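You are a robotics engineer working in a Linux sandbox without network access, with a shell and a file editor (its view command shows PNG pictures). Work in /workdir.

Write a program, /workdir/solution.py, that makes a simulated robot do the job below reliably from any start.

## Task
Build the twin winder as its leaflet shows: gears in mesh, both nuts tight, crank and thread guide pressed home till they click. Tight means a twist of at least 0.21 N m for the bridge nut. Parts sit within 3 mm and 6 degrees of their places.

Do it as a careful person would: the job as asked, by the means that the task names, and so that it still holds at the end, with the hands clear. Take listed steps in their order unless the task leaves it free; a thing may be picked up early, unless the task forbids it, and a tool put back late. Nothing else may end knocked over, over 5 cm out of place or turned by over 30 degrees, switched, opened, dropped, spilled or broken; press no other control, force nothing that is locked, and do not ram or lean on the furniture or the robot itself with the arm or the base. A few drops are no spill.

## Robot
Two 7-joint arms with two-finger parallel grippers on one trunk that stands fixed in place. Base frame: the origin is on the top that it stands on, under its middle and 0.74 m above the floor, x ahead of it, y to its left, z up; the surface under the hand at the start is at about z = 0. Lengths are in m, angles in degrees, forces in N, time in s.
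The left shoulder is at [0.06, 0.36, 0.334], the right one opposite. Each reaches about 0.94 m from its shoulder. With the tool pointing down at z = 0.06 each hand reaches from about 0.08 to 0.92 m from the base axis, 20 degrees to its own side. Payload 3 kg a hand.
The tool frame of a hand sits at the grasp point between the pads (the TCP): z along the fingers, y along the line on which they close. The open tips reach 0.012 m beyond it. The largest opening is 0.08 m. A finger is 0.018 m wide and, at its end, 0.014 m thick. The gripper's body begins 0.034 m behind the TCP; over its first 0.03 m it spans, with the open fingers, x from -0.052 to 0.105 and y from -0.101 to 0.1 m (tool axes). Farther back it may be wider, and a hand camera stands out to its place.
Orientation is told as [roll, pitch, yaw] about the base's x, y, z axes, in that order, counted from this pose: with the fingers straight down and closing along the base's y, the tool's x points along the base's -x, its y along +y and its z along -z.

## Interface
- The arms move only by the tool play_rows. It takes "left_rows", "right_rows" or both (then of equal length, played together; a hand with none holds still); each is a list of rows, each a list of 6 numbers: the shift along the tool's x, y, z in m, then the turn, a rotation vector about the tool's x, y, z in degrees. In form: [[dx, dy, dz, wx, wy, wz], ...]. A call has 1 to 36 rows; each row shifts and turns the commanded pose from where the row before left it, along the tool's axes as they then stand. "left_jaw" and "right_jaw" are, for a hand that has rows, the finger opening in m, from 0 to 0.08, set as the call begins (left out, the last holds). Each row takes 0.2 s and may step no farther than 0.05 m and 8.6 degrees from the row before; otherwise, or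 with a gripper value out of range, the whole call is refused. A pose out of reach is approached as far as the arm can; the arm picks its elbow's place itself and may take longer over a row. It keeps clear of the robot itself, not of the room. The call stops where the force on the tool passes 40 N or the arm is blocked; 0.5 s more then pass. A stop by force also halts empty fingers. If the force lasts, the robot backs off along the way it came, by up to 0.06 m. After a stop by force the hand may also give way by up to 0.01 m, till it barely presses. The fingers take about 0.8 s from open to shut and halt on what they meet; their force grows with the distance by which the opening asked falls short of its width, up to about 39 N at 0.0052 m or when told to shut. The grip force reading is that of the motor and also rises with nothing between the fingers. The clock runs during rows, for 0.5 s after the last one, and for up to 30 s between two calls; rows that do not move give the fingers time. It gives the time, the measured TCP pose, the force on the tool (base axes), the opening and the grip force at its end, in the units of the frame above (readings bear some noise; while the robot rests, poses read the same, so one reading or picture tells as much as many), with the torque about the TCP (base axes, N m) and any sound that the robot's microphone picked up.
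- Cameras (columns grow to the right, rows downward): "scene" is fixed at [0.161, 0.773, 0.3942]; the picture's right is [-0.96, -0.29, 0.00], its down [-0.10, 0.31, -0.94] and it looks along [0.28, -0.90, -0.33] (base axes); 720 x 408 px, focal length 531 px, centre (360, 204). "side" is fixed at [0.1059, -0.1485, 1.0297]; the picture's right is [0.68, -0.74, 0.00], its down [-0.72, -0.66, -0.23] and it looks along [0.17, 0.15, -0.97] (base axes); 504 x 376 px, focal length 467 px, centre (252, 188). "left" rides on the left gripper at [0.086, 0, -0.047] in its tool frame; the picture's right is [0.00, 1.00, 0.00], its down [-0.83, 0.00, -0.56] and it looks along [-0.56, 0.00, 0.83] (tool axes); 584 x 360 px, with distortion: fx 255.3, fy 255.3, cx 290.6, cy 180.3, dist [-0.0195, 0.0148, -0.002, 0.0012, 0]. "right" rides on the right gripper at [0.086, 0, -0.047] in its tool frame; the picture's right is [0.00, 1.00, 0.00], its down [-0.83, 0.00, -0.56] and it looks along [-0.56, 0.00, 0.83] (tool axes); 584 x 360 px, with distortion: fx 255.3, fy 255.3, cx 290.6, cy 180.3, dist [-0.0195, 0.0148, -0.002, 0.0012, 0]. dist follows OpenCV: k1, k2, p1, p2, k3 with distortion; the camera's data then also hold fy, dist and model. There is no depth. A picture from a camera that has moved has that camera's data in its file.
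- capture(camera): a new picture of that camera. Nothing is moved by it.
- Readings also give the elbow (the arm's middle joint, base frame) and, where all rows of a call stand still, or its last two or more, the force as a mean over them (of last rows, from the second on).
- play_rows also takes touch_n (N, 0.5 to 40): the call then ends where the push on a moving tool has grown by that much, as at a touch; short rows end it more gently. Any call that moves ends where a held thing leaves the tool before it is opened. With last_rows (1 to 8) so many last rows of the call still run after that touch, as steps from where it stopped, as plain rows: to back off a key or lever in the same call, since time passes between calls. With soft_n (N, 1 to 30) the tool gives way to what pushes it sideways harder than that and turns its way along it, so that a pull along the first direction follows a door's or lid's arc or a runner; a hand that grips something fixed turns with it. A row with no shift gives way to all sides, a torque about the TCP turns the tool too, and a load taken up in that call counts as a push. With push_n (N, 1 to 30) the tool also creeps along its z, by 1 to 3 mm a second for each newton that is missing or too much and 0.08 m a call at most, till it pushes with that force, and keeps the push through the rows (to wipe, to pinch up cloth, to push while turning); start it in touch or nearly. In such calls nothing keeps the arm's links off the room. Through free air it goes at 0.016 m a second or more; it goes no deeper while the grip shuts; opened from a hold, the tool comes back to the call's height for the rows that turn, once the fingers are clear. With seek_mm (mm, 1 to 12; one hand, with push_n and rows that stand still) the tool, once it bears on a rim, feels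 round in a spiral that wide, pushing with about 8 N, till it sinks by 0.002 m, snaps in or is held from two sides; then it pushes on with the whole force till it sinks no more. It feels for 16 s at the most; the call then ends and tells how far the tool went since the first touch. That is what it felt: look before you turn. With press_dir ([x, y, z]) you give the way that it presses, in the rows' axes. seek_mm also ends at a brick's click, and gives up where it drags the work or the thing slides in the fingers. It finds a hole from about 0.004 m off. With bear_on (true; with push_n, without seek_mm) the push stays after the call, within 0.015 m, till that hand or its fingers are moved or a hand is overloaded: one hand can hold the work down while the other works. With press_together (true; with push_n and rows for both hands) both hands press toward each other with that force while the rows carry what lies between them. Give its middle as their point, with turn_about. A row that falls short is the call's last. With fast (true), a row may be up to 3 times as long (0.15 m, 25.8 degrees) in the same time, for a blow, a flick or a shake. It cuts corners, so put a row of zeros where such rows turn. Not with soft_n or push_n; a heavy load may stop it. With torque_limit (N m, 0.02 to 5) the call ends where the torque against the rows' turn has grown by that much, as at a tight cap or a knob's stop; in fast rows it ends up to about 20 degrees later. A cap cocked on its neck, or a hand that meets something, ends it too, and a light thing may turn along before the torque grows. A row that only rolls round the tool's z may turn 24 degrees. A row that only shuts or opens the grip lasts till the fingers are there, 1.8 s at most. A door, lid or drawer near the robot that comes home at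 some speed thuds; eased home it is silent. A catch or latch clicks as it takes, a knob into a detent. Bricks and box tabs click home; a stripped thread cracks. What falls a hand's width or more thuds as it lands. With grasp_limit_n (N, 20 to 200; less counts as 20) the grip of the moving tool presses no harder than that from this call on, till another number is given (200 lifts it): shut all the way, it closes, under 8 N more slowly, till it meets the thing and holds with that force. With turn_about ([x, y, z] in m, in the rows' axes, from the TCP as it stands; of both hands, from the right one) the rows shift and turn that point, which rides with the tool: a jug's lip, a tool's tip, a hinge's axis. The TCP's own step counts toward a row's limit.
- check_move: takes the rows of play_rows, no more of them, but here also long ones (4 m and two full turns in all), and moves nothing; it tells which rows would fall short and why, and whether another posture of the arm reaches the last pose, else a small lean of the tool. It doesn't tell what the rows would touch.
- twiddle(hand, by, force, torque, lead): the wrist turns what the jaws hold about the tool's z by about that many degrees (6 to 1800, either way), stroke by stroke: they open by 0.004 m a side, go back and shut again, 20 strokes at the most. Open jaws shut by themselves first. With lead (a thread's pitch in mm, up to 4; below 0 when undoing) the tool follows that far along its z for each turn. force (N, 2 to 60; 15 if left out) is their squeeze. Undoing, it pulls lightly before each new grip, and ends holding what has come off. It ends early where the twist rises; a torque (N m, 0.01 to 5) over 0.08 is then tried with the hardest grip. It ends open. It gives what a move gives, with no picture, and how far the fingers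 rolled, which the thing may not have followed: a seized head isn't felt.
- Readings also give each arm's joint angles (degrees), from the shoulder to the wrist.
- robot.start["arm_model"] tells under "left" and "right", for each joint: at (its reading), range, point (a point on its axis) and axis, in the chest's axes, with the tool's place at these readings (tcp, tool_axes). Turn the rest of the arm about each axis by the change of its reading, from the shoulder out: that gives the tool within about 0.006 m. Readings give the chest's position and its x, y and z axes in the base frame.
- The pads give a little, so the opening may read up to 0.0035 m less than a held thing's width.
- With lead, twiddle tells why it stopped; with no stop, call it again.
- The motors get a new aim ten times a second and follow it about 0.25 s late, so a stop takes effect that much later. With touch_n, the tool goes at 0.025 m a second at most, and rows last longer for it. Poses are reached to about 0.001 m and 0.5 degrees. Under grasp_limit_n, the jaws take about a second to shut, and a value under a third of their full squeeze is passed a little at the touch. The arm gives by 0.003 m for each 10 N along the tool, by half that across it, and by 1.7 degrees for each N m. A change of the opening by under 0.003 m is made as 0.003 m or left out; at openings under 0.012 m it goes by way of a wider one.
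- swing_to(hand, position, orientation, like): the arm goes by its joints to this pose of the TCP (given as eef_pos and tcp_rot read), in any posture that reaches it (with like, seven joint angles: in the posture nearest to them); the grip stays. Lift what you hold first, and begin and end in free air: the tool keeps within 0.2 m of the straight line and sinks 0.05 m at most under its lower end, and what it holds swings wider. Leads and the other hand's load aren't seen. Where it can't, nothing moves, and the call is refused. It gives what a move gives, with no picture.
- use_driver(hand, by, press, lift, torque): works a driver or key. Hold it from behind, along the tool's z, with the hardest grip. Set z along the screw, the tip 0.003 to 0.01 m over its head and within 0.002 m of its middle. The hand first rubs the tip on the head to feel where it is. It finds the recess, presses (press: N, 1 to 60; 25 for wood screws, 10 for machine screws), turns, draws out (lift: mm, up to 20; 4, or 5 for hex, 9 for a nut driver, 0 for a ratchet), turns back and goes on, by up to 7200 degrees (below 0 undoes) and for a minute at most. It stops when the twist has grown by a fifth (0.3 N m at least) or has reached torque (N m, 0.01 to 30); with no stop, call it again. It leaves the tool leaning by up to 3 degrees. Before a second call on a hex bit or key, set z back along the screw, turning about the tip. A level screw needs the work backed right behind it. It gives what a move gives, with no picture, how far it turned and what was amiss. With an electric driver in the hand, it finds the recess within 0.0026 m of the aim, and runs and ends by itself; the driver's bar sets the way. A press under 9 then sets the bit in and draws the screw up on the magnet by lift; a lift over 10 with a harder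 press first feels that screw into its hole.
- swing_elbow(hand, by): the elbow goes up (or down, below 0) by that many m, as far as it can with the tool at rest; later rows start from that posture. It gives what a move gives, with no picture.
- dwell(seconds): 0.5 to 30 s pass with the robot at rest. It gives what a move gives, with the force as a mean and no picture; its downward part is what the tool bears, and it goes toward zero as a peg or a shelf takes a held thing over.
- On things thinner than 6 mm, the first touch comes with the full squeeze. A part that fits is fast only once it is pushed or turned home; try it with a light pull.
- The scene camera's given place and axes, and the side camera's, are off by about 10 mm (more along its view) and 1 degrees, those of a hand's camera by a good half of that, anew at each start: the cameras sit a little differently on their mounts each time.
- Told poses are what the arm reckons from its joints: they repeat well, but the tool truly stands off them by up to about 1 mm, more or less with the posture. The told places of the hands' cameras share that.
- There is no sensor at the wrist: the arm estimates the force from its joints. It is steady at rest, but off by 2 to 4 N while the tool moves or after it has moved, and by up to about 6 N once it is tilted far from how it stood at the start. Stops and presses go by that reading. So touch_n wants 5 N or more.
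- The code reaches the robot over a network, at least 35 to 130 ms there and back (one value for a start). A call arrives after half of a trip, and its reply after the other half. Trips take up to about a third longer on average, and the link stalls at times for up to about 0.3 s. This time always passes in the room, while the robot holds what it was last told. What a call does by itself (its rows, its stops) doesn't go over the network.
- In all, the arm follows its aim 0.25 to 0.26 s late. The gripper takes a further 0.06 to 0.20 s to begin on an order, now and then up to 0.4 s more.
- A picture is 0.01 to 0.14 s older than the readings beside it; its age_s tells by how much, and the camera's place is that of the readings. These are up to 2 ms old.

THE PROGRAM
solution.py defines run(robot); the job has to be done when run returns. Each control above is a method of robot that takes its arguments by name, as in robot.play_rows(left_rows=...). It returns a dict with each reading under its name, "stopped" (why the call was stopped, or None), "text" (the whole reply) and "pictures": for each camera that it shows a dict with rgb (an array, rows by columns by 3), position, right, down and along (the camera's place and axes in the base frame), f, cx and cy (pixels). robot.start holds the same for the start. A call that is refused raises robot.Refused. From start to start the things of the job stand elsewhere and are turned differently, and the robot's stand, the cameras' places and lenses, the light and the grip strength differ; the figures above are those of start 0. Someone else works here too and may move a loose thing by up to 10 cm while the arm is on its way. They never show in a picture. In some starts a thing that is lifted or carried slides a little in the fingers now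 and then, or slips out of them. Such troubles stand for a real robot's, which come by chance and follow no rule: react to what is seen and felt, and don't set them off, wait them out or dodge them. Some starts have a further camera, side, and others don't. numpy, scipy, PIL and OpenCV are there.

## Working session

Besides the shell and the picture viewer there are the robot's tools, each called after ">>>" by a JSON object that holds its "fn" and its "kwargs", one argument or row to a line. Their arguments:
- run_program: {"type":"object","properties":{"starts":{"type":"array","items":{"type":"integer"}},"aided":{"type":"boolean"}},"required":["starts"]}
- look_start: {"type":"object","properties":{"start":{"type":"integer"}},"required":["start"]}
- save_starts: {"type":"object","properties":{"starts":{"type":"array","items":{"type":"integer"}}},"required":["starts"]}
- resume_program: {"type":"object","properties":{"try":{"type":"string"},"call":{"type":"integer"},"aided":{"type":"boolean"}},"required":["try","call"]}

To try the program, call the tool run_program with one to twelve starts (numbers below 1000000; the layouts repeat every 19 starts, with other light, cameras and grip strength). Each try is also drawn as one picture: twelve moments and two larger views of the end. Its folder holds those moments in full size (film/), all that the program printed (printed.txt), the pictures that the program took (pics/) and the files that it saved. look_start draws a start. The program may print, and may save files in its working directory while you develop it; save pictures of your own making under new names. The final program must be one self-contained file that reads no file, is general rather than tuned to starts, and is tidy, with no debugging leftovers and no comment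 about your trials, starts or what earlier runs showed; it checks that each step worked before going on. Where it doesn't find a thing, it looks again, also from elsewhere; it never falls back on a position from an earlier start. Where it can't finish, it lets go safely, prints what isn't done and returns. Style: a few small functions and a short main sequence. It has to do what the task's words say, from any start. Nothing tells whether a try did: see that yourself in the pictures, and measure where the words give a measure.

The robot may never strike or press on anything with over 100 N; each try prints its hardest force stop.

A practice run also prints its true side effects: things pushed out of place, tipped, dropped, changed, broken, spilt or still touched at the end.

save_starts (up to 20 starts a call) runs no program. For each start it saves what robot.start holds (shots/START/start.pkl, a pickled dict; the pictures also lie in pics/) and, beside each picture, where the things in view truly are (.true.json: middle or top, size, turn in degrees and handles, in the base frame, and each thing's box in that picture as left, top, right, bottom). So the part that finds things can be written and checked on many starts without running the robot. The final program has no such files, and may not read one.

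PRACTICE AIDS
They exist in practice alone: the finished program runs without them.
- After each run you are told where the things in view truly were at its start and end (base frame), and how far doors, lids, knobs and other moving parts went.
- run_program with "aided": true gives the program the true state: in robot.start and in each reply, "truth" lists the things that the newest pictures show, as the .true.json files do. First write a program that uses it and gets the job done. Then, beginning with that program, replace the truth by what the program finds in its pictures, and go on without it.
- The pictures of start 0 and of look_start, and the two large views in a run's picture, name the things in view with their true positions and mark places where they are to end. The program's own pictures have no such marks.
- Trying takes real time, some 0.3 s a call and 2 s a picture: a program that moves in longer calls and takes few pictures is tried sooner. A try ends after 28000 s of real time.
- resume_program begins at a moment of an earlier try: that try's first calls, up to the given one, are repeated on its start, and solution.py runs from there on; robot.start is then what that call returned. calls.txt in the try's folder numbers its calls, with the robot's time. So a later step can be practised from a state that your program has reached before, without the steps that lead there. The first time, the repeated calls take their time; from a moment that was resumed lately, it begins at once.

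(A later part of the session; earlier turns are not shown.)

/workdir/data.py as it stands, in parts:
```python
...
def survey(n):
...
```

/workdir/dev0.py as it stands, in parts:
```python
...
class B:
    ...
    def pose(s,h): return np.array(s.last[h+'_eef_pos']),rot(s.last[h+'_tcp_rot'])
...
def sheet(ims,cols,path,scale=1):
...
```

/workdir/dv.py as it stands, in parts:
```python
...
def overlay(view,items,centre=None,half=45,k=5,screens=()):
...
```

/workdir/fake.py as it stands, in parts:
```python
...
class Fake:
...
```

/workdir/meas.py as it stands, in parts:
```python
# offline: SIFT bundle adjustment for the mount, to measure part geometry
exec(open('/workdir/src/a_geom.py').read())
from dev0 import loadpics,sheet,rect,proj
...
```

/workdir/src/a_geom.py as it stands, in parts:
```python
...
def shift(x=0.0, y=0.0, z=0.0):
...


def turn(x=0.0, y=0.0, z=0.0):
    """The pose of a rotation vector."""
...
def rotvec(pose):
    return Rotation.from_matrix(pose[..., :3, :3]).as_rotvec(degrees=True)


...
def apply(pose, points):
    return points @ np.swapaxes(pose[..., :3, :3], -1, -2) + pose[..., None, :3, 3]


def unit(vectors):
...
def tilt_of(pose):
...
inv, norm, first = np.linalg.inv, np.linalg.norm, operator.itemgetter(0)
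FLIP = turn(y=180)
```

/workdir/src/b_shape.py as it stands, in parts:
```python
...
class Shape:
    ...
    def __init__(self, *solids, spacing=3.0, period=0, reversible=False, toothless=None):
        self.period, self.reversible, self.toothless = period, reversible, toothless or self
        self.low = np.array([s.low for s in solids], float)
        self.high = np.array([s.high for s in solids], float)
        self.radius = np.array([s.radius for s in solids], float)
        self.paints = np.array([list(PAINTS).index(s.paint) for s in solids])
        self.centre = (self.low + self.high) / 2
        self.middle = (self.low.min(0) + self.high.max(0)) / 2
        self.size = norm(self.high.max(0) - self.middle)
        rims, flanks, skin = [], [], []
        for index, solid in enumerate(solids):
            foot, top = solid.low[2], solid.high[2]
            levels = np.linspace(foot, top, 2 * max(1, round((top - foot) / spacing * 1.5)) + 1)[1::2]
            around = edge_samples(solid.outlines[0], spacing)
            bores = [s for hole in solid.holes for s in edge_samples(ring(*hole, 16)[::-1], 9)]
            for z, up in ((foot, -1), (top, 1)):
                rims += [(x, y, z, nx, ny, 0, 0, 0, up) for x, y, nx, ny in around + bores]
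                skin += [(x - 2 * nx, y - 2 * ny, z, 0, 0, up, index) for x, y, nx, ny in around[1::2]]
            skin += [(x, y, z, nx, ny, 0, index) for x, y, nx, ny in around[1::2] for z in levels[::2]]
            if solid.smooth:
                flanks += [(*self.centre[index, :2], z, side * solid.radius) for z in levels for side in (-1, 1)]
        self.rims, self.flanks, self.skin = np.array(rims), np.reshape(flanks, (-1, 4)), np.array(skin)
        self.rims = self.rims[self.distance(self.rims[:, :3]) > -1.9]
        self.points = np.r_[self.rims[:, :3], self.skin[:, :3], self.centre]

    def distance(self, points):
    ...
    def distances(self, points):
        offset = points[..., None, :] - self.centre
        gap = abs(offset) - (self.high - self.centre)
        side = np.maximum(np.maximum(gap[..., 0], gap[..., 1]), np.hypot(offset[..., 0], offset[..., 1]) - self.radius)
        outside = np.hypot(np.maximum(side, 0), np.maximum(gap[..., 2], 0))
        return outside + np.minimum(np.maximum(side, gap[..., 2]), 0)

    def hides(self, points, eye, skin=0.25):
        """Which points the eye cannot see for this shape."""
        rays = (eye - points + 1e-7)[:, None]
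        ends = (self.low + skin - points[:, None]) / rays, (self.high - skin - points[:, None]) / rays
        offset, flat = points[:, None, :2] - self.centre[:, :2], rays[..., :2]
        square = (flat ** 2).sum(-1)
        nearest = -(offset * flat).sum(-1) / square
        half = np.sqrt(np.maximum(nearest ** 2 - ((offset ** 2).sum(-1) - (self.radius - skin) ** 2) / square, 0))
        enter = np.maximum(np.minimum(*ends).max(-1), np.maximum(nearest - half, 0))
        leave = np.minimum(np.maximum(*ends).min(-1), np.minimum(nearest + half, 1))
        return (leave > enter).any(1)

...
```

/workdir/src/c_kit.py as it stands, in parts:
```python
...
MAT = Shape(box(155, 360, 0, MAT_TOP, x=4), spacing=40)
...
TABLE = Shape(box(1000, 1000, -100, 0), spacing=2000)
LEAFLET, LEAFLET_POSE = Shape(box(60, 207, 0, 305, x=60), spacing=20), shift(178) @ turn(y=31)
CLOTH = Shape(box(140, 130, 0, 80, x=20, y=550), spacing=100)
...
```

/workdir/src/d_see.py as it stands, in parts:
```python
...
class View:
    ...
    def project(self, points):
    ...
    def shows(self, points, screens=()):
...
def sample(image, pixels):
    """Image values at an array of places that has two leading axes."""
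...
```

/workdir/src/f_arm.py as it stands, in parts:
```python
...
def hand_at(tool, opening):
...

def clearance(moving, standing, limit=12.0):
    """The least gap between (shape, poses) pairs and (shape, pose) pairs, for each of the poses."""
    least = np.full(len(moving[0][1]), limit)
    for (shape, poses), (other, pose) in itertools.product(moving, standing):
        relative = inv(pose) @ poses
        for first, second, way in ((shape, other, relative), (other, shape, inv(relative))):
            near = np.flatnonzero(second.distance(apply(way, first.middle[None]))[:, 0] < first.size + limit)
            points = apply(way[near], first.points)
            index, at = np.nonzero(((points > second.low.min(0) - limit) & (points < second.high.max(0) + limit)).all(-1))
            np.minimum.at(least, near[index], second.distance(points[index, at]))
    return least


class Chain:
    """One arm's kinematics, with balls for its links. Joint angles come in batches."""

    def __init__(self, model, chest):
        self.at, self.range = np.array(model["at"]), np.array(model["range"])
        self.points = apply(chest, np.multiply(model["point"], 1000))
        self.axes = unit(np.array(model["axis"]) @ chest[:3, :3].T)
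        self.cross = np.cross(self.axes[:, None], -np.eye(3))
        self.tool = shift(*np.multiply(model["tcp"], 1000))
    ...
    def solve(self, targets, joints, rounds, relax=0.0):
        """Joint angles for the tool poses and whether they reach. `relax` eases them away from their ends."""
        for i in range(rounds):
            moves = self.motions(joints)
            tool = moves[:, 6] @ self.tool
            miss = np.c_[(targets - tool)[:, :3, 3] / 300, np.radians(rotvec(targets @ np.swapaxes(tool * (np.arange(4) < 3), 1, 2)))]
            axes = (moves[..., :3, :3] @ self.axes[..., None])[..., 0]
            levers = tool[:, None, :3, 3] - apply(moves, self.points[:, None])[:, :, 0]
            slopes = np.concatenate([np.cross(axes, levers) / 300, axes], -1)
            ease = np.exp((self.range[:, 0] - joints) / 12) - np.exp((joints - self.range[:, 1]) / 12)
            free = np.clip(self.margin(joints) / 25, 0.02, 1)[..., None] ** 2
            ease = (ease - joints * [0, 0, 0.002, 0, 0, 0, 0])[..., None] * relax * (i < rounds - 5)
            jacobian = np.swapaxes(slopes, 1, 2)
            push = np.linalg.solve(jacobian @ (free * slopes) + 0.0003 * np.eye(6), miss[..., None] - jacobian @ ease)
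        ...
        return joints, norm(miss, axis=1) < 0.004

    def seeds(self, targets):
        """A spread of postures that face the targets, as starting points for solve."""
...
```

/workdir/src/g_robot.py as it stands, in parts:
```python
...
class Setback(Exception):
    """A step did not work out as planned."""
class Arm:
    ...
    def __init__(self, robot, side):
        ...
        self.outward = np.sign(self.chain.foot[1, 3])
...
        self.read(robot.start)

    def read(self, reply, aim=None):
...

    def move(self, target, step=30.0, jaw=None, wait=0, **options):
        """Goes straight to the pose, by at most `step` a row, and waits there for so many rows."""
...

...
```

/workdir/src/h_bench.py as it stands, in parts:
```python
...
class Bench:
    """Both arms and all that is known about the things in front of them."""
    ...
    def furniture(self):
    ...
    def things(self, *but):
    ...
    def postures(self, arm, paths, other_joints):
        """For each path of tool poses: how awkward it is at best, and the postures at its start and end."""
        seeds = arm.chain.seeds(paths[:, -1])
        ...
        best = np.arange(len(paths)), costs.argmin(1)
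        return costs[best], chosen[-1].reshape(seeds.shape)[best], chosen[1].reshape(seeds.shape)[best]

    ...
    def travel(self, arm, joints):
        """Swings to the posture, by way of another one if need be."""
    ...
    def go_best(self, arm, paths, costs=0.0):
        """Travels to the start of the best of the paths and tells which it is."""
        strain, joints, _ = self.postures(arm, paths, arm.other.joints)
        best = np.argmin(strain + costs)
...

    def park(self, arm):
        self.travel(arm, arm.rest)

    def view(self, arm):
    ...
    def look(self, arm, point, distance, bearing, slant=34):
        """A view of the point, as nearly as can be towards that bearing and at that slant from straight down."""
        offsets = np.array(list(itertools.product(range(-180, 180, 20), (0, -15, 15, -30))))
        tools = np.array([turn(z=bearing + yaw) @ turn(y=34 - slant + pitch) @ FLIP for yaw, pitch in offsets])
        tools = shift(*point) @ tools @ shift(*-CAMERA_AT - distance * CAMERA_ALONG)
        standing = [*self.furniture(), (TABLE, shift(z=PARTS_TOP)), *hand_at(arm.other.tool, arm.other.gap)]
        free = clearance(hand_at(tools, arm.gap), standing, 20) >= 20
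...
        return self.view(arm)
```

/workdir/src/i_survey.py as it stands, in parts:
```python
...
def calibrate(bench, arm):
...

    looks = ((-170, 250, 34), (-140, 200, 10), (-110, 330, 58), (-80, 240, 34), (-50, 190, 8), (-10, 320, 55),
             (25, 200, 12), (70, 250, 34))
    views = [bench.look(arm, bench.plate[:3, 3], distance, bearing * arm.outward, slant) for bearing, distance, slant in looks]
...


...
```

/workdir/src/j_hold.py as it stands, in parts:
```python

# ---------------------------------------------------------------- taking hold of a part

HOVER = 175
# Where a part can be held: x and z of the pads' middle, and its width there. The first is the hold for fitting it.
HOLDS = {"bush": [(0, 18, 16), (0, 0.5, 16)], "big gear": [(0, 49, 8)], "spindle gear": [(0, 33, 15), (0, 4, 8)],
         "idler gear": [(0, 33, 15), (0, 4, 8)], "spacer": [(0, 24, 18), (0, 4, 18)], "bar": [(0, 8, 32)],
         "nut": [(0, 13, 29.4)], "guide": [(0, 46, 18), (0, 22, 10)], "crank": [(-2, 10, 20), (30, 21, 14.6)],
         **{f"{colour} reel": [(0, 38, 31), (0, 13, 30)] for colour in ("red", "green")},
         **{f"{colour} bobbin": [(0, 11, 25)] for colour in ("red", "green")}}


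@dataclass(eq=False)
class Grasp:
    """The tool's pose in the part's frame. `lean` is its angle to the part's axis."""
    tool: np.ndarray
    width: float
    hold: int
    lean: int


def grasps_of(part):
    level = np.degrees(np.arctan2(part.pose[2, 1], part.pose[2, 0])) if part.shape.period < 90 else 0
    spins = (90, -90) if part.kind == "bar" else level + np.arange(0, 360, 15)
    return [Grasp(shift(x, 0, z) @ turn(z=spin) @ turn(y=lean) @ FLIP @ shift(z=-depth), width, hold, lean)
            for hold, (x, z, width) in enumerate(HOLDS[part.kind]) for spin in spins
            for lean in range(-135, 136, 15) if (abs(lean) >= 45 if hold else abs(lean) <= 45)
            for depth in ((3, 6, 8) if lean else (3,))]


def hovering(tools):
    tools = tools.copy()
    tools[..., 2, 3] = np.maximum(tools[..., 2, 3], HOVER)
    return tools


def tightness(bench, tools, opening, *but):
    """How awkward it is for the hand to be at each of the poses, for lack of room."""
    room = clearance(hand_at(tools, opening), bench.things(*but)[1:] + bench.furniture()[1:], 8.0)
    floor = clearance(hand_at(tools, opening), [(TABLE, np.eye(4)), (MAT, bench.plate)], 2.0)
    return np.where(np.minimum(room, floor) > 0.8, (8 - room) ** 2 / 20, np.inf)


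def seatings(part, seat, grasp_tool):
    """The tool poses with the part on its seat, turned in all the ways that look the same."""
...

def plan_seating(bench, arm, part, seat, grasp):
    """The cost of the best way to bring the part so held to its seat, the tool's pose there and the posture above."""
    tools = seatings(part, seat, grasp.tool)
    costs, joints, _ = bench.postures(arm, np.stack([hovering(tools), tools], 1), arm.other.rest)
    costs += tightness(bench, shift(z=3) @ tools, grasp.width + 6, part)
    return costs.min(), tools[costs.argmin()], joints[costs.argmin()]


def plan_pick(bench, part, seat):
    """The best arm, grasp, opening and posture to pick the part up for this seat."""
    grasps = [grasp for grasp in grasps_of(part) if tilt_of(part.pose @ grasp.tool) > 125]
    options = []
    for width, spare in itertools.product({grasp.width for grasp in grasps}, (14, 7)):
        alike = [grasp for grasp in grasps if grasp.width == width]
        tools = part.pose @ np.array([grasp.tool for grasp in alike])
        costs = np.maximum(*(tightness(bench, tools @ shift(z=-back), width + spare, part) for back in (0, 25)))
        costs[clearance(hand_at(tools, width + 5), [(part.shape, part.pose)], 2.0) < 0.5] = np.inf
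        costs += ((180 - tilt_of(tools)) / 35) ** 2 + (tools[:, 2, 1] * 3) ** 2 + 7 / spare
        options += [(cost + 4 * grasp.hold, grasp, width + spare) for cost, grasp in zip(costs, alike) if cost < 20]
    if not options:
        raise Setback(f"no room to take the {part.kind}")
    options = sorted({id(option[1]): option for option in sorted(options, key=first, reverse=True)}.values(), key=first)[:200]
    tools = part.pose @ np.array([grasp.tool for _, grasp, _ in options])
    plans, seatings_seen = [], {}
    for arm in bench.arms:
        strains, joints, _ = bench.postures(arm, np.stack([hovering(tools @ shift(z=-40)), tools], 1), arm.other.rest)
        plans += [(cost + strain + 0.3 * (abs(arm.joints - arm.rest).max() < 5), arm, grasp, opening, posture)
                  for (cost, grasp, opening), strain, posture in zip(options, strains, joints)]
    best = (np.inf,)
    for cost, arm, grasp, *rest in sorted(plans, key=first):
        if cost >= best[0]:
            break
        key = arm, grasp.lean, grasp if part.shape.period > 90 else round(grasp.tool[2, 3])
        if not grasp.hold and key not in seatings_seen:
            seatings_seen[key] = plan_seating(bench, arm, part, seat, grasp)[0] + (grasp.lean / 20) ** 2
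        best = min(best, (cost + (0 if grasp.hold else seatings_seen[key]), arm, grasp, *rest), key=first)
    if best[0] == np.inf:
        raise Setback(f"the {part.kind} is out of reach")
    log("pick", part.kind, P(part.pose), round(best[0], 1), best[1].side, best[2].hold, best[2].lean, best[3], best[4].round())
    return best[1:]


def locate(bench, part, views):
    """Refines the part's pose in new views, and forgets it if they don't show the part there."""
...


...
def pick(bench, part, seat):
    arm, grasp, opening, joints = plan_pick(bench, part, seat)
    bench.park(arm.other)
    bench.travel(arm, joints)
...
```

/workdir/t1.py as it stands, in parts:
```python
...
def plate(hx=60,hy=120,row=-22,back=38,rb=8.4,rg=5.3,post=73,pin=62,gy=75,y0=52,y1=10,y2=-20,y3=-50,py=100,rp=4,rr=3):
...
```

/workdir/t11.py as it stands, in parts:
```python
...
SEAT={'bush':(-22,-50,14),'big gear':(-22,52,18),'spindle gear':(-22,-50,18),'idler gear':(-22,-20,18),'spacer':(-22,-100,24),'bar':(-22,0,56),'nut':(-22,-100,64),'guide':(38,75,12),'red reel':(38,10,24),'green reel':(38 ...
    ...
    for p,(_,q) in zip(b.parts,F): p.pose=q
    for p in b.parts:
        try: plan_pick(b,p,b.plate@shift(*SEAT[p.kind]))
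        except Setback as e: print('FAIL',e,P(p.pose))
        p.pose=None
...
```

```bash
cd /workdir && cat > t12.py <<'EOF'
from data import *
from scipy.optimize import minimize
for n in(2,11):
    V,T=survey(n); V=V['left']+V['right']
    g=np.array([[(0,y,z) for y in range(-190,190,2)] for z in range(10,150,2)],float)
    for v in V: v.screens=v.screens[:1]
    ok=np.array([v.shows(apply(T@LEAFLET_POSE,g.reshape(-1,3))).reshape(g.shape[:2]) for v in V])
    def c(x):
        p=apply(T@shift(x[0])@turn(y=x[1])@turn(z=x[2]),g); a=np.array([sample(v.log,v.project(p)).mean(-1) for v in V]); a=a-ndimage.gaussian_filter(a,(0,5,5))
        m=(a*ok).sum(0)/np.maximum(ok.sum(0),1); return (abs(a-m)*ok).sum()/ok.sum()
    x0=min(((x,a,0) for x in range(165,190,3) for a in range(20,40,2)),key=c)
    print(minimize(c,x0,method='Nelder-Mead',options=dict(xatol=.05,fatol=1)).x)
EOF
python3 t12.py
```

```text
[173.04  30.23   0.  ]
[170.44  30.18   0.  ]
```

```bash
cd /workdir && sed -i 's/shift(178) @ turn(y=31)/shift(172) @ turn(y=30)/' src/c_kit.py && python3 - <<'EOF'
s=open('src/j_hold.py').read()
s=s.replace('''    spins = (90, -90) if part.kind == "bar" else level + np.arange(0, 360, 15)
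    return [Grasp(shift(x, 0, z) @ turn(z=spin) @ turn(y=lean) @ FLIP @ shift(z=-depth), width, hold, lean)''','''    spins = [turn(z=level + spin) for spin in range(0, 360, 15)]
    if part.kind == "bar":
        spins = [turn(y=roll) @ turn(z=spin) for roll in (0, -13) for spin in (90, -90)]
    return [Grasp(shift(x, 0, z) @ spin @ turn(y=lean) @ FLIP @ shift(z=-depth), width, hold, lean)''')
s=s.replace('''    room = clearance(hand_at(tools, opening), bench.things(*but)[1:] + bench.furniture()[1:], 8.0)
    floor = clearance(hand_at(tools, opening), [(TABLE, np.eye(4)), (MAT, bench.plate)], 2.0)
    return np.where(np.minimum(room, floor) > 0.8, (8 - room) ** 2 / 20, np.inf)''','''    room, raised = clearance(hand_at(np.r_[tools, shift(z=5) @ tools], opening),
                             bench.things(*but) + bench.furniture(), 6.0).reshape(2, -1)
    return np.where(np.minimum(room, raised) > 0.8, (6 - raised) ** 2 / 10, np.inf)''')
s=s.replace('"bar": [(0, 8, 32)]','"bar": [(0, 7, 32)]')
open('src/j_hold.py','w').write(s)
EOF
cat > t13.py <<'EOF'
from fake import *
b=Bench(Fake(2)); b.plate,F=pickle.load(open(f'v/found2.pkl','rb'))
for i in(17,18):
    p=b.parts[i]; p.pose=F[i][1]; print(tilt_of(p.pose))
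    G=[g for g in grasps_of(p) if tilt_of(p.pose@g.tool)>135 and g.hold==i-17]
    T=p.pose@np.array([g.tool for g in G]); t=time.time()
    c=tightness(b,T,G[0].width+7,p); s=clearance(hand_at(T,G[0].width+5),[(p.shape,p.pose)],2.); print(len(T),time.time()-t,np.isfinite(c).sum())
    for j in np.flatnonzero(np.isfinite(c))[::3][:25]:
        print(G[j].lean,T[j][:3,3],int(tilt_of(T[j])),T[j][2,1].round(2),c[j].round(1),s[j].round(1),[b.postures(a,np.stack([hovering(T[j:j+1]),T[j:j+1]],1),a.other.rest)[0][0].round(1) for a in b.arms])
EOF
python3 t13.py | sed 's/np.float64//g'
```

```text
31.00918013067945
282 0.4310283660888672 5
-45 [ 182.17 -279.65   23.49] 163 0.13 0.2 2.0 [(inf), (inf)]
-30 [ 179.83 -279.     23.55] 164 0.26 0.0 2.0 [(inf), (inf)]
89.81111975576782
174 0.17536568641662598 2
90 [ 393.14 -367.9    25.24] 175 0.07 0.0 1.0 [(inf), (2.6)]
```

```bash
cd /workdir && python3 - <<'EOF'
s=open('src/j_hold.py').read()
s='''
# ---------------------------------------------------------------- taking hold of a part

HOVER = 175
# Where a part can be held: x and z of the pads' middle, and its width there. The first is the best.
HOLDS = {"bush": [(0, 17, 16), (0, 13, 16)], "big gear": [(0, 49, 8)], "spindle gear": [(0, 33, 15), (0, 47, 8)],
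         "idler gear": [(0, 33, 15), (0, 47, 8), (0, 21, 38)], "spacer": [(0, 25, 18)], "bar": [(0, 7, 32)],
         "nut": [(0, 13, 29.4)], "guide": [(0, 46, 18)], "crank": [(0, 10.5, 20), (30, 21, 14.6), (30, 24, 14.6)],
         **{f"{colour} reel": [(0, 38, 31)] for colour in ("red", "green")},
         **{f"{colour} bobbin": [(0, 11, 25)] for colour in ("red", "green")}}
# How far above its seat a part may be let go.
SLACK = {"bush": 5, "spacer": 20, "red reel": 20, "green reel": 20, "guide": 5}


@dataclass(eq=False)
class Grasp:
    """The tool's pose in the part's frame. `lean` is its angle to the part's axis."""
    tool: np.ndarray
    width: float
    lean: int
    cost: float


def grasps_of(part):
    level = np.degrees(np.arctan2(part.pose[2, 1], part.pose[2, 0])) if part.shape.period < 90 else 0
    spins = [turn(z=level + spin) for spin in range(0, 360, 15)]
    if part.kind == "bar":
        spins = [turn(y=roll) @ turn(z=spin) for roll in (0, -13) for spin in (90, -90)]
    return [Grasp(shift(x, 0, z) @ spin @ turn(y=lean) @ FLIP @ shift(z=-depth), width, lean,
                  hold + abs(lean) / 20 + (depth / 8) ** 4)
            for hold, (x, z, width) in enumerate(HOLDS[part.kind]) for spin in spins
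            for lean in range(-120, 121, 15) for depth in (3, 6, 8, 9.5)]


'''+s[s.index('def hovering('):s.index('def plan_seating(')]+'''def plan_seating(bench, arm, part, seat, grasp):
    """The cost of the best way to bring the part so held to its seat, the tool's pose there and the posture above."""
    tools = seatings(part, seat, grasp.tool)
    costs = tightness(bench, shift(z=SLACK.get(part.kind, 1)) @ tools, grasp.width + 6, part)
    tools, costs = tools[costs < np.inf], costs[costs < np.inf]
    if not len(tools):
        return np.inf, None, None
    strains, joints = bench.postures(arm, np.stack([hovering(tools), tools], 1), arm.other.rest(seat))
    best = np.argmin(costs + strains)
    return costs[best] + strains[best], tools[best], joints[best]


def free_grasps(bench, part):
    """The grasps for which there is room round the part, each after its cost and with the opening to come in with."""
    grasps = [grasp for grasp in grasps_of(part) if tilt_of(part.pose @ grasp.tool) > 128]
    for width in {grasp.width for grasp in grasps}:
        alike = [grasp for grasp in grasps if grasp.width == width]
        tools = part.pose @ np.array([grasp.tool for grasp in alike])
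        costs = np.array([grasp.cost for grasp in alike]) + ((180 - tilt_of(tools)) / 35) ** 2 + (tools[:, 2, 1] * 3) ** 2
        costs[clearance(hand_at(tools, width + 5), [(part.shape, part.pose)], 1.0) < 0.5] = np.inf
        for chunk in np.array_split(np.argsort(costs)[:np.isfinite(costs).sum()], len(costs) // 100 + 1):
            wide, narrow = (tightness(bench, np.r_[tools[chunk], tools[chunk] @ shift(z=-25)], width + spare, part)
                            .reshape(2, -1).max(0) + costs[chunk] + 7 / spare for spare in (14, 7))
            yield from ((min(a, b), alike[i], width + (14 if a < b else 7)) for i, a, b in zip(chunk, wide, narrow) if b < np.inf)


def plan_pick(bench, part, seat):
    """The best arm, grasp, opening and posture to pick the part up for this seat."""
    options = sorted(free_grasps(bench, part), key=first)
    best, seen = (np.inf,), {}
    while options and options[0][0] + 1 < best[0]:
        batch, options, plans = options[:40], options[40:], []
        tools = part.pose @ np.array([grasp.tool for _, grasp, _ in batch])
        for arm in bench.arms:
            paths = np.stack([hovering(tools @ shift(z=-40)), tools], 1)
            plans += [(cost + strain + 0.3 * arm.parked(), arm, grasp, opening, joints) for (cost, grasp, opening), strain, joints
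                      in zip(batch, *bench.postures(arm, paths, arm.other.rest(part.pose)))]
        for cost, arm, grasp, *rest in sorted(plans, key=first):
            if cost + 0.3 < best[0]:
                key = arm, grasp.lean, grasp if part.shape.period > 90 else round(grasp.tool[2, 3])
                if key not in seen:
                    seen[key] = plan_seating(bench, arm, part, seat, grasp)[0]
                best = min(best, (cost + seen[key], arm, grasp, *rest), key=first)
    if best[0] == np.inf:
        raise Setback(f"the {part.kind} is out of reach {[(a.side[0],l) for a,l,_ in seen][:12]}")
    if best[0]>2.5: log("pick", part.kind, part.pose[:3,3].round(), int(tilt_of(part.pose)), round(best[0], 1), best[1].side, best[2].lean, best[2].tool[2,3].round(), best[3], best[4].astype(int))
    return best[1:]


'''+s[s.index('def locate('):]
s=s.replace("bench.park(arm.other)","bench.travel(arm.other, arm.other.rest(part.pose))")
open('src/j_hold.py','w').write(s)
s=open('src/g_robot.py').read()
s=s.replace('''        self.rest = np.array([70 * self.outward * round(self.chain.axes[0, 2]), 0, 0, 120, 0, 60, 0])
''','').replace('''    def move(self''','''    def parked(self):
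        return self.tool[1, 3] * self.outward > 500 and abs(self.joints - REST)[1:].max() < 3

    def rest(self, work=np.eye(4)):
        """A posture out of the other arm's way. Where that works near this shoulder, it faces right away."""
        x, y = (self.chain.foot - work)[:2, 3]
        if np.hypot(x, y) > 280 and self.parked():
            return self.joints
        bearing = 70 if np.hypot(x, y) > 280 else np.clip(np.degrees(np.arctan2(y * self.outward, x)) % 360, 70, 158)
        return np.r_[bearing * self.outward * round(self.chain.axes[0, 2]), REST[1:]]

    def move(self''').replace('''one arm

''','''one arm

REST = np.array([0, 0, 0, 120, 0, 60, 0])

''')
open('src/g_robot.py','w').write(s)
s=open('src/h_bench.py').read()
s=s.replace(", chosen[1].reshape(seeds.shape)[best]","").replace("strain, joints, _ =","strain, joints =").replace("self.travel(arm, arm.rest)","self.travel(arm, arm.rest())").replace("and the postures at its start and end","and the posture at its start")
open('src/h_bench.py','w').write(s)
s=open('t11.py').read()
s=s.replace('''        try: plan_pick(b,p,b.plate@shift(*SEAT[p.kind]))
        except Setback as e: print('FAIL',e,P(p.pose))''','''        for k in range(1+(p.shape.reversible and tilt_of(p.pose)>60)):
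            try: plan_pick(b,p,b.plate@shift(*SEAT[p.kind])@turn(z=-90*(p.kind=='crank')))
            except Setback as e: print('FAIL',e,P(p.pose)[:3].round(),int(tilt_of(p.pose)))
            p.pose=p.pose@shift(*p.shape.middle)@FLIP@shift(*-p.shape.middle)
        if p.kind in('bar','big gear','red reel','green reel','nut','guide'): p.pose=b.plate@shift(*SEAT[p.kind]); continue''').replace("    for p in b.parts:\n","    for p in b.parts:\n        if p is b.parts[12]: b.parts[11].pose=b.plate@shift(-22,100,64)\n")
open('t11.py','w').write(s)
EOF
export OMP_NUM_THREADS=1 OPENBLAS_NUM_THREADS=1; python3 t11.py 0 1 2 3 4 5 6 > v/o1.txt 2>&1 & python3 t11.py 7 8 9 10 11 12 13 > v/o2.txt 2>&1; wait; cat v/o1.txt v/o2.txt | tr -s ' '
```

```text
Still running in the background as job /tmp/bash_jobs.1000/7d68481ed481 (pid 2505).
```

```bash
cd /workdir && kill -- -$(cat /tmp/bash_jobs.1000/7d68481ed481/pid); cat v/o1.txt v/o2.txt | tr -s ' '
```

```text
(no output)
```

```bash
cd /workdir && python3 - <<'EOF'
s=open('src/f_arm.py').read()
i,j=s.index('def clearance('),s.index('class Chain')
s=s[:i]+'''def clearance(moving, standing, limit=12.0):
    """The least gap between (shape, poses) pairs and (shape, pose) pairs, for each of the poses."""
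    least = np.full(len(moving[0][1]), limit)
    for shape, poses in moving:
        inverses = inv(poses)
        for other, pose in standing:
            near = np.flatnonzero((least > -3) & other.may_touch(shape, inverses @ pose, limit))
            near = near[shape.may_touch(other, inv(pose) @ poses[near], limit)] if len(near) else near
            if len(near):
                least[near] = np.min([least[near], shape.gaps_to(other, inv(pose) @ poses[near], limit),
                                      other.gaps_to(shape, inverses[near] @ pose, limit)], 0)
    return least


'''+s[j:]
open('src/f_arm.py','w').write(s)
s=open('src/b_shape.py').read()
s=s.replace('''    def hides(self''','''    def may_touch(self, other, poses, limit):
        return other.distance(apply(poses, self.middle[None]))[:, 0] < self.size + limit

    def gaps_to(self, other, poses, limit):
        """For each pose in the other shape's frame, how near this one's points come to it."""
        points, gaps = apply(poses, self.points), np.full(len(poses), limit)
        x, y, z = (abs(points[..., i] - other.middle[i]) < other.half[i] + limit for i in range(3))
        index, at = np.nonzero(x & y & z)
        np.minimum.at(gaps, index, other.distance(points[index, at]))
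        return gaps

    def hides(self''').replace('''        self.size = norm(self.high.max(0) - self.middle)''','''        self.half = self.high.max(0) - self.middle
        self.size = norm(self.half)''')
s=s.replace('''        offset = points[..., None, :] - self.centre
        gap = abs(offset) - (self.high - self.centre)
        side = np.maximum(np.maximum(gap[..., 0], gap[..., 1]), np.hypot(offset[..., 0], offset[..., 1]) - self.radius)
        outside = np.hypot(np.maximum(side, 0), np.maximum(gap[..., 2], 0))
        return outside + np.minimum(np.maximum(side, gap[..., 2]), 0)''','''        x, y, z = (abs(points[..., i, None] - self.centre[:, i]) for i in range(3))
        half_x, half_y, half_z = (self.high - self.centre).T
        side, cap = np.maximum(np.maximum(x - half_x, y - half_y), np.sqrt(x * x + y * y) - self.radius), z - half_z
        return np.where((side > 0) & (cap > 0), np.sqrt(side * side + cap * cap), np.maximum(side, cap))''')
open('src/b_shape.py','w').write(s)
EOF
export OMP_NUM_THREADS=1 OPENBLAS_NUM_THREADS=1; timeout 300 python3 -u -m cProfile -s tottime t11.py 2 | tr -s ' ' | head -32
```

```text
start 2
FAIL the bar is out of reach [] [465. -20. 20.] 0
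pick guide [ 461. -368. 16.] 86 5.7 right 75 48.0 32 [ -11 3 13 138 -5 48 -193]
pick green bobbin [ 186. -281. 6.] 31 5.0 left -30 16.0 39 [ 80 21 0 118 -1 24 -76]
FAIL the crank is out of reach [('l', -90), ('l', 90), ('r', -90), ('r', 90), ('l', -90), ('l', 90), ('r', -90), ('r', 90), ('r', -105), ('r', 105), ('r', -90), ('r', 90)] [ 430. -368. 19.] 89
26.474245071411133
 3538213 function calls (3522053 primitive calls) in 27.042 seconds

 Ordered by: internal time

 ncalls tottime percall cumtime percall filename:lineno(function)
 33871 7.464 0.000 7.544 0.000 <string>:38(apply)
 32160 3.262 0.000 3.984 0.000 <string>:166(<genexpr>)
 31918 2.987 0.000 4.273 0.000 <string>:154(distances)
 48261 1.432 0.000 1.432 0.000 {method 'reduce' of 'numpy.ufunc' objects}
 25168 1.253 0.000 1.253 0.000 {method 'nonzero' of 'numpy.ndarray' objects}
 127672 1.061 0.000 1.279 0.000 <string>:155(<genexpr>)
 171139 0.957 0.000 0.957 0.000 {built-in method builtins.abs}
 1678 0.869 0.001 0.897 0.001 _linalg.py:1689(svd)
 2430 0.767 0.000 0.799 0.000 <string>:525(motions)
 425 0.701 0.002 20.007 0.047 <string>:488(clearance)
 108 0.639 0.006 3.506 0.032 <string>:542(solve)
 8040 0.529 0.000 16.123 0.002 <string>:163(gaps_to)
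 1676 0.373 0.000 1.534 0.001 <string>:30(rotvec)
 19 0.371 0.020 1.287 0.068 <string>:932(grasps_of)
 11625 0.344 0.000 0.525 0.000 _linalg.py:557(inv)
 46947 0.331 0.000 0.331 0.000 {Rodrigues}
 146618 0.259 0.000 0.362 0.000 _twodim_base_impl.py:176(eye)
 1674 0.178 0.000 0.207 0.000 _linalg.py:382(solve)
 46947 0.166 0.000 0.591 0.000 <string>:23(turn)
 8040 0.122 0.000 0.122 0.000 {method 'at' of 'numpy.ufunc' objects}
 49415 0.114 0.000 0.114 0.000 _methods.py:98(_clip)
```

```bash
cd /workdir && python3 - <<'EOF'
s=open('src/f_arm.py').read()
i,j=s.index('def clearance('),s.index('class Chain')
s=s[:i]+'''def clearance(moving, standing, limit=12.0):
    """The least gap between (shape, poses) pairs and (shape, pose) pairs, for each of the poses."""
    least = np.full(len(moving[0][1]), limit)
    for shape, poses in moving:
        inverses = inv(poses)
        for other, pose in standing:
            small, large, ways = (shape, other, inv(pose) @ poses) if shape.size < other.size else (other, shape, inverses @ pose)
            near = np.flatnonzero((least > -3) & (large.distance(apply(ways, small.middle[None]))[:, 0] < small.size + limit))
            if len(near):
                points = (np.float32(ways[near, :3]).reshape(-1, 4) @ small.points).reshape(len(near), 3, -1)
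                x, y, z = (abs(points[:, i] - float(large.middle[i])) < float(large.half[i]) + limit for i in range(3))
                index, at = np.nonzero(x & y & z)
                np.minimum.at(least, near[index], large.distance(points[index, :, at]))
    return least


'''+s[j:]
s=s.replace("np.radians(rotvec(targets @ np.swapaxes(tool * (np.arange(4) < 3), 1, 2)))","np.radians(rotvec(targets[:, :3, :3] @ tool[:, :3, :3].mT))")
open('src/f_arm.py','w').write(s)
s=open('src/b_shape.py').read()
s=s[:s.index('    def may_touch(')]+s[s.index('    def hides('):]
s=s.replace("self.points = np.r_[self.rims[:, :3], self.skin[:, :3], self.centre]","self.points = np.float32(np.insert(np.r_[self.rims[:, :3], self.skin[:, :3], self.centre].T, 3, 1, 0))")
open('src/b_shape.py','w').write(s)
s=open('src/a_geom.py').read()
s=s.replace('''    return Rotation.from_matrix(pose[..., :3, :3]).as_rotvec(degrees=True)''','''    axis = (pose - pose.mT)[..., [2, 0, 1], [1, 2, 0]]
    angle = np.arctan2(norm(axis, axis=-1), np.linalg.trace(pose[..., :3, :3]) - 1)
    return unit(axis) * np.degrees(angle)[..., None]''').replace("np.swapaxes(pose[..., :3, :3], -1, -2)","pose[..., :3, :3].mT")
open('src/a_geom.py','w').write(s)
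s=open('src/j_hold.py').read()
s=s.replace('''    return [Grasp(shift(x, 0, z) @ spin @ turn(y=lean) @ FLIP @ shift(z=-depth), width, lean,
                  hold + abs(lean) / 20 + (depth / 8) ** 4)
            for hold, (x, z, width) in enumerate(HOLDS[part.kind]) for spin in spins
            for lean in range(-120, 121, 15) for depth in (3, 6, 8, 9.5)]''','''    turns = [(lean, spin @ turn(y=lean) @ FLIP) for spin in spins for lean in range(-120, 121, 15)]
    return [Grasp(shift(x, 0, z) @ turned @ shift(z=-depth), width, lean, hold + abs(lean) / 20 + (depth / 8) ** 4)
            for lean, turned in turns if tilt_of(part.pose @ turned) > 128
            for hold, (x, z, width) in enumerate(HOLDS[part.kind]) for depth in (3, 6, 8, 9.5)]''').replace("grasps = [grasp for grasp in grasps_of(part) if tilt_of(part.pose @ grasp.tool) > 128]","grasps = grasps_of(part)").replace("for roll in (0, -13)","for roll in (0, -16)")
open('src/j_hold.py','w').write(s)
EOF
export OMP_NUM_THREADS=1 OPENBLAS_NUM_THREADS=1; timeout 500 python3 -u t11.py 0 1 2 3 4 5 6 > v/o1.txt 2>&1 & timeout 500 python3 -u t11.py 7 8 9 10 11 12 13 > v/o2.txt 2>&1; wait; cat v/o1.txt v/o2.txt | tr -s ' ' | tr -d "'(),"
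```

```text
start 0
FAIL the spindle gear is out of reach [] [181. 214. 19.] 105
FAIL the bar is out of reach [] [465. -20. 18.] 0
FAIL the guide is out of reach [] [ 336. -324. 13.] 84
pick green reel [ 313. -436. 15.] 89 5.6 left -45 42.0 45 [ 41 45 28 100 -31 -3 -179]
pick green reel [ 311. -388. 15.] 90 5.5 right -45 40.0 45 [-30 -11 -10 159 31 69 25]
pick green bobbin [ 186. -315. 8.] 35 4.6 left -45 15.0 39 [ 73 29 4 104 12 38 -100]
FAIL the crank is out of reach [r 90 r -90 r 90 r 90 r -90 r -90 r 90 r -90 r 105 l -105 r -105] [ 459. -317. 18.] 90
12.316142082214355
start 1
pick bush [127. 193. -0.] 0 3.6 right -15 25.0 30 [ 68 10 12 134 19 26 -62]
pick idler gear [115. 84. -0.] 0 2.9 right -15 39.0 29 [ 92 4 -13 136 13 51 -149]
FAIL the bar is out of reach [] [415. -70. 19.] 0
pick guide [ 439. -450. 7.] 70 3.6 left 45 48.0 32 [ 62 51 2 72 3 31 -11]
pick crank [ 412. -359. 18.] 88 8.1 right 60 26.0 28.6 [ -9 2 0 139 21 61 -145]
15.170086860656738
start 2
FAIL the bar is out of reach [] [465. -20. 20.] 0
pick guide [ 461. -368. 16.] 86 5.7 right 75 48.0 32 [ -11 3 13 138 -5 48 -193]
pick green bobbin [ 186. -281. 6.] 31 5.0 left -30 16.0 39 [ 80 21 0 118 -1 24 -76]
FAIL the crank is out of reach [l -90 l 90 r -90 r 90 l -90 l 90 r -90 r 90 r -105 r 105 r -90 r 90] [ 430. -368. 19.] 89
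11.210466623306274
start 3
FAIL the bar is out of reach [] [465. -19. 19.] 0
pick guide [ 485. -293. 14.] 83 5.6 left 60 49.0 32 [ 73 48 -11 70 -17 59 93]
pick green reel [ 276. -441. 15.] 89 5.5 left -45 42.0 45 [ 52 41 20 103 -22 -6 -179]
pick green reel [ 272. -393. 16.] 90 5.9 right -45 40.0 45 [-30 -15 -15 163 25 70 24]
FAIL the crank is out of reach [l 90 l -90 l 75 l -75 r 75 r -75 l 90 l -90 l -90 l 90 l 75 l -75] [ 405. -363. 19.] 86
11.2167809009552
start 4
pick big gear [179. 225. 1.] 24 2.7 right -30 52.0 22 [ 76 16 2 123 7 32 -83]
FAIL the bar is out of reach [] [466. -19. 19.] 0
pick guide [ 312. -356. 17.] 88 6.7 left 75 48.0 32 [ 61 56 2 53 11 74 -111]
pick green bobbin [ 184. -317. 3.] 30 5.8 left -45 18.0 39 [ 70 30 6 102 19 42 -105]
FAIL the crank is out of reach [] [ 545. -297. 9.] 91
12.809125900268555
start 5
pick bush [248. 101. 9.] 0 5.9 left 30 25.0 30 [ 61 -4 1 148 -15 63 -19]
pick spindle gear [202. 176. 9.] 0 3.6 right -15 39.0 29 [ 72 21 0 111 5 61 -162]
pick spacer [ 165. -452. 9.] 0 9.1 right 45 29.0 25 [-111 -47 73 162 33 92 -31]
FAIL the bar is out of reach [] [ 415. -120. 19.] 0
pick guide [ 441. -517. 8.] 84 5.0 right 60 48.0 32 [ -28 -8 -8 155 39 37 -118]
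pick green reel [ 266. -540. 16.] 89 11.5 right 90 38.0 45 [-83 -47 63 166 40 63 37]
pick green reel [ 273. -492. 17.] 90 5.3 right -45 40.0 45 [-53 -6 -7 153 26 73 20]
FAIL the crank is out of reach [r 105 r -105 r 75 r -75 r 75 r -75] [ 359. -471. 20.] 90
12.424784898757935
start 6
FAIL the spindle gear is out of reach [] [501. 230. 19.] 107
FAIL the bar is out of reach [] [465. -20. 19.] 0
pick guide [ 429. -406. 4.] 67 3.6 left 45 48.0 32 [ 54 50 6 70 15 45 -56]
FAIL the red reel is out of reach [l -75 l -75 l 90 l -90 r -90 r 90 r -75 r -105 r 105 r 120 r 120 r 120] [ 307. -436. 16.] 89
pick red reel [ 311. -389. 17.] 90 5.9 right -45 40.0 45 [-30 -14 -12 163 34 66 28]
FAIL the crank is out of reach [l 75 l -75 l 75 l -75 r -75 r 75 r -75 r 75 l 75 l -75 r -75 r 75] [ 517. -267. 9.] 89
11.279218196868896
start 7
FAIL the spacer is out of reach [l 120 l 120 l -105 l 105] [ 182. -241. 9.] 87
FAIL the spacer is out of reach [l -60 l -75 l -60 r -60] [ 150. -240. 10.] 92
FAIL the bar is out of reach [] [465. 30. 19.] 0
pick guide [ 463. -263. 12.] 83 7.1 right 60 51.0 32 [ 5 -9 -6 157 41 35 -114]
FAIL the crank is out of reach [] [ 379. -343. 13.] 117
13.404241800308228
start 8
FAIL the bar is out of reach [] [465. -20. 20.] 0
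pick guide [ 500. -399. 5.] 67 3.9 left -45 50.0 32 [ 63 49 -2 73 -6 35 -158]
FAIL the crank is out of reach [l 90 l -90 r -90 r 90 r -75 l -75 l 90 l -90 l 90 l -90 r -90 r -90] [ 433. -312. 19.] 90
13.337753295898438
start 9
FAIL the bar is out of reach [] [465. -20. 19.] 0
FAIL the guide is out of reach [l 90 l -90 r -105 r 105 r 120 r 120 r 90 r -90] [ 380. -378. 16.] 85
pick crank [ 517. -308. 5.] 49 5.1 left 30 28.0 28.6 [ 65 58 -5 53 -15 59 69]
11.502483129501343
start 10
FAIL the bar is out of reach [] [465. -18. 19.] 0
FAIL the guide is out of reach [] [ 476. -348. 15.] 83
pick crank [ 428. -336. 20.] 89 8.3 left -60 26.0 28.6 [ 76 55 -8 60 -26 61 -99]
10.561979532241821
start 11
FAIL the bush is out of reach [] [115. 222. 9.] 95
FAIL the bush is out of reach [] [133. 222. 7.] 84
pick idler gear [239. 211. 11.] 39 3.1 right -15 39.0 29 [74 40 0 78 -4 84 -8]
FAIL the bar is out of reach [] [415. -70. 20.] 0
pick guide [ 380. -380. 14.] 83 5.9 right 60 50.0 32 [ -7 -13 -15 158 22 48 -136]
FAIL the red reel is out of reach [l -60 l -60 l 75 r 120 r 120 r 90 r -90 r 75 r 105 r -105 r 120 r 120] [ 268. -495. 16.] 89
pick red reel [ 273. -447. 17.] 90 5.5 right -45 40.0 45 [-44 -11 -11 159 27 71 22]
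FAIL the crank is out of reach [l 90 l 90 l -90 l 75 l -75 l 90 l -90 r -75 l 75 l 90 l -75 r -75] [ 390. -356. 19.] 90
12.378863096237183
start 12
FAIL the bar is out of reach [] [465. -20. 20.] 0
pick guide [ 416. -318. 14.] 83 5.9 left 75 48.0 32 [71 49 -5 66 -4 64 92]
FAIL the red reel is out of reach [l 90 l -90 r 105 r -105 r 90 r -90 r 120 r 120 r 120 r -120 r -120 r 120] [ 292. -448. 17.] 90
pick red reel [ 289. -400. 17.] 89 5.6 right -45 40.0 45 [-32 -13 -12 160 28 69 24]
pick crank [ 388. -411. 2.] 50 9.0 right 45 31.0 28.6 [ -2 -16 0 163 -9 33 76]
12.313220500946045
start 13
pick bush [ 26. 156. -0.] 0 3.3 right 15 20.0 30 [ 5 41 81 139 -64 36 -160]
FAIL the spindle gear is out of reach [] [453. 279. 18.] 104
FAIL the bar is out of reach [] [415. 30. 19.] 0
FAIL the guide is out of reach [] [ 312. -256. 14.] 83
FAIL the red reel is out of reach [r -60] [ 202. -349. 17.] 90
FAIL the red reel is out of reach [] [ 209. -397. 16.] 89
FAIL the crank is out of reach [l -90 l 90 l -90 r 90 l 90 r -90 r 90 r -90] [ 393. -245. 19.] 91
11.814720153808594
```

```bash
cd /workdir && cat >> solution.py <<'EOF'
    arm=b.arms[0]; b.park(arm.other)
    v=[b.look(arm,(b.plate@shift(125,70,19))[:3,3],190,a,40) for a in(-100,-50)]; sheet([overlay(x,[],(b.plate@shift(125,70,19))[:3,3],60,5) for x in v],2,'sleeper.png')
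    T=b.plate@shift(215,0,130)@turn(y=-35)@FLIP
    b.go_best(arm,T[None,None]@shift(z=-70)); arm.move(T,jaw=0); arm.move(shift(50)@T,step=3,touch_n=6); b.view(arm); arm.move(T)
EOF
```

```text
(no output)
```

>>> {"fn": "run_program", "kwargs": {
  "starts": [2]
}}

```text
start 2: the program crashed; ended at 11 s after 6 calls; force stops 0; side effects: none; picture: runs/009_start2/film.png
truly, at the start (base frame, m): brass bush middle [0.244, 0.044, 0.018], turned 140.0 degrees; brass bush middle [0.484, 0.204, 0.018], turned 130.0 degrees; brass bush middle [0.297, 0.148, 0.018], turned 36.0 degrees; brass bush middle [0.425, -0.142, 0.018], turned -48.0 degrees; big gear middle [0.163, 0.228, 0.04], turned 89.0 degrees; spindle gear middle [0.383, 0.318, 0.042], turned 52.0 degrees; idler gear middle [0.14, 0.128, 0.025], turned -56.0 degrees; spindle gear middle [0.452, 0.286, 0.042], turned 78.0 degrees; bridge bar middle [0.465, -0.02, 0.023], turned -90.0 degrees; spacer tube middle [0.212, -0.037, 0.025], turned -25.0 degrees; red thread bobbin middle [0.295, -0.25, 0.016], turned -90.0 degrees; red thread reel middle [0.25, -0.315, 0.033], turned -90.0 degrees; spacer tube middle [0.261, -0.185, 0.025], turned -113.0 degrees; green thread bobbin middle [0.183, -0.281, 0.012], turned -177.0 degrees; green thread reel middle [0.32, -0.371, 0.033], turned 111.0 degrees; bridge nut middle [0.356, -0.213, 0.016], turned -166.0 degrees
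truly, at the end (base frame, m): brass bush middle [0.244, 0.044, 0.018], turned 140.0 degrees; brass bush middle [0.484, 0.204, 0.018], turned 130.0 degrees; brass bush middle [0.297, 0.148, 0.018], turned 36.0 degrees; brass bush middle [0.425, -0.142, 0.018], turned -48.0 degrees; big gear middle [0.163, 0.228, 0.04], turned 89.0 degrees; spindle gear middle [0.383, 0.318, 0.042], turned 52.0 degrees; idler gear middle [0.14, 0.128, 0.025], turned -56.0 degrees; spindle gear middle [0.452, 0.286, 0.042], turned 78.0 degrees; bridge bar middle [0.465, -0.02, 0.023], turned -90.0 degrees; spacer tube middle [0.212, -0.037, 0.025], turned -25.0 degrees; red thread bobbin middle [0.295, -0.25, 0.016], turned -90.0 degrees; red thread reel middle [0.25, -0.315, 0.033], turned -90.0 degrees; spacer tube middle [0.261, -0.185, 0.025], turned -113.0 degrees; green thread bobbin middle [0.183, -0.281, 0.012], turned -177.0 degrees; green thread reel middle [0.32, -0.371, 0.033], turned 111.0 degrees; bridge nut middle [0.356, -0.213, 0.016], turned -166.0 degrees
Traceback (most recent call last):
  File "solution.py", line 32, in run
    b=begin(robot)
  File "/workdir/harness.py", line 45, in begin
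    V=survey(b); pickle.dump(state(b),open(f,'wb'))
  File "<string>", line 895, in survey
  File "<string>", line 794, in calibrate
  File "<string>", line 748, in look
  File "<string>", line 729, in go_best
dv.Setback: out of the left arm's reach
```

```bash
cd /workdir && cat > lg <<'EOF'
#!/bin/bash
# lg start [run] : log without captures
d=$(ls -d /workdir/runs/${2:-*}_start$1 | tail -1); echo $d; grep -v " capture " $d/log.txt | tr -s ' ' | tr -d "'"
EOF
chmod +x lg; ./lg 2 | sed -n '/^plate/,$p' | grep -v "^part"
```

```text
(no output)
```

```bash
cd /workdir && python3 - <<'EOF'
s=open('src/h_bench.py').read()
s=s.replace('''(0, -15, 15, -30))))
        tools = np.array([turn(z=bearing + yaw) @ turn(y=34 - slant + pitch) @ FLIP for yaw, pitch in offsets])
        tools = shift(*point) @ tools @ shift(*-CAMERA_AT - distance * CAMERA_ALONG)''','''(0, -15, 15), (0, 40, 100))))
        tools = np.array([shift(*point) @ turn(z=bearing + yaw) @ turn(y=34 - slant + pitch) @ FLIP
                          @ shift(*-CAMERA_AT - (distance + more) * CAMERA_ALONG) for yaw, pitch, more in offsets])''').replace("self.go_best(arm, tools[:, None], np.where(free, norm(offsets / [40, 25], axis=1), np.inf))","self.go_best(arm, tools[free, None], norm(offsets[free] / [40, 20, 60], axis=1))")
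open('src/h_bench.py','w').write(s)
s=open('src/i_survey.py').read()
s=s.replace("(-140, 200, 10)","(-140, 230, 10)").replace("(-50, 190, 8)","(-50, 230, 8)").replace("(25, 200, 12)","(25, 230, 12)")
open('src/i_survey.py','w').write(s)
EOF
```

```text
(no output)
```

>>> {"fn": "run_program", "kwargs": {
  "starts": [2]
}}

```text
start 2: the program ran to its end; ended at 295 s after 163 calls; force stops 0; side effects: none; picture: runs/010_start2/film.png
truly, at the start (base frame, m): brass bush middle [0.244, 0.044, 0.018], turned 140.0 degrees; brass bush middle [0.484, 0.204, 0.018], turned 130.0 degrees; brass bush middle [0.297, 0.148, 0.018], turned 36.0 degrees; brass bush middle [0.425, -0.142, 0.018], turned -48.0 degrees; big gear middle [0.163, 0.228, 0.04], turned 89.0 degrees; spindle gear middle [0.383, 0.318, 0.042], turned 52.0 degrees; idler gear middle [0.14, 0.128, 0.025], turned -56.0 degrees; spindle gear middle [0.452, 0.286, 0.042], turned 78.0 degrees; bridge bar middle [0.465, -0.02, 0.023], turned -90.0 degrees; spacer tube middle [0.212, -0.037, 0.025], turned -25.0 degrees; red thread bobbin middle [0.295, -0.25, 0.016], turned -90.0 degrees; red thread reel middle [0.25, -0.315, 0.033], turned -90.0 degrees; spacer tube middle [0.261, -0.185, 0.025], turned -113.0 degrees; green thread bobbin middle [0.183, -0.281, 0.012], turned -177.0 degrees; green thread reel middle [0.32, -0.371, 0.033], turned 111.0 degrees; bridge nut middle [0.356, -0.213, 0.016], turned -166.0 degrees
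truly, at the end (base frame, m): brass bush middle [0.317, -0.07, 0.024], turned 137.0 degrees; brass bush middle [0.318, -0.009, 0.027], turned -172.0 degrees; brass bush middle [0.317, 0.033, 0.024], turned 37.0 degrees; brass bush middle [0.318, -0.039, 0.028], turned -2.0 degrees; big gear middle [0.163, 0.228, 0.04], turned 89.0 degrees; spindle gear middle [0.383, 0.318, 0.042], turned 52.0 degrees; idler gear middle [0.14, 0.128, 0.025], turned -56.0 degrees; spindle gear middle [0.452, 0.286, 0.042], turned 78.0 degrees; bridge bar middle [0.465, -0.02, 0.023], turned -90.0 degrees; spacer tube middle [0.212, -0.037, 0.025], turned -25.0 degrees; red thread bobbin middle [0.295, -0.25, 0.016], turned -90.0 degrees; red thread reel middle [0.25, -0.315, 0.033], turned -90.0 degrees; spacer tube middle [0.261, -0.185, 0.025], turned -114.0 degrees; green thread bobbin middle [0.183, -0.281, 0.012], turned -177.0 degrees; green thread reel middle [0.32, -0.371, 0.033], turned 111.0 degrees; bridge nut middle [0.356, -0.213, 0.016], turned -166.0 degrees
```

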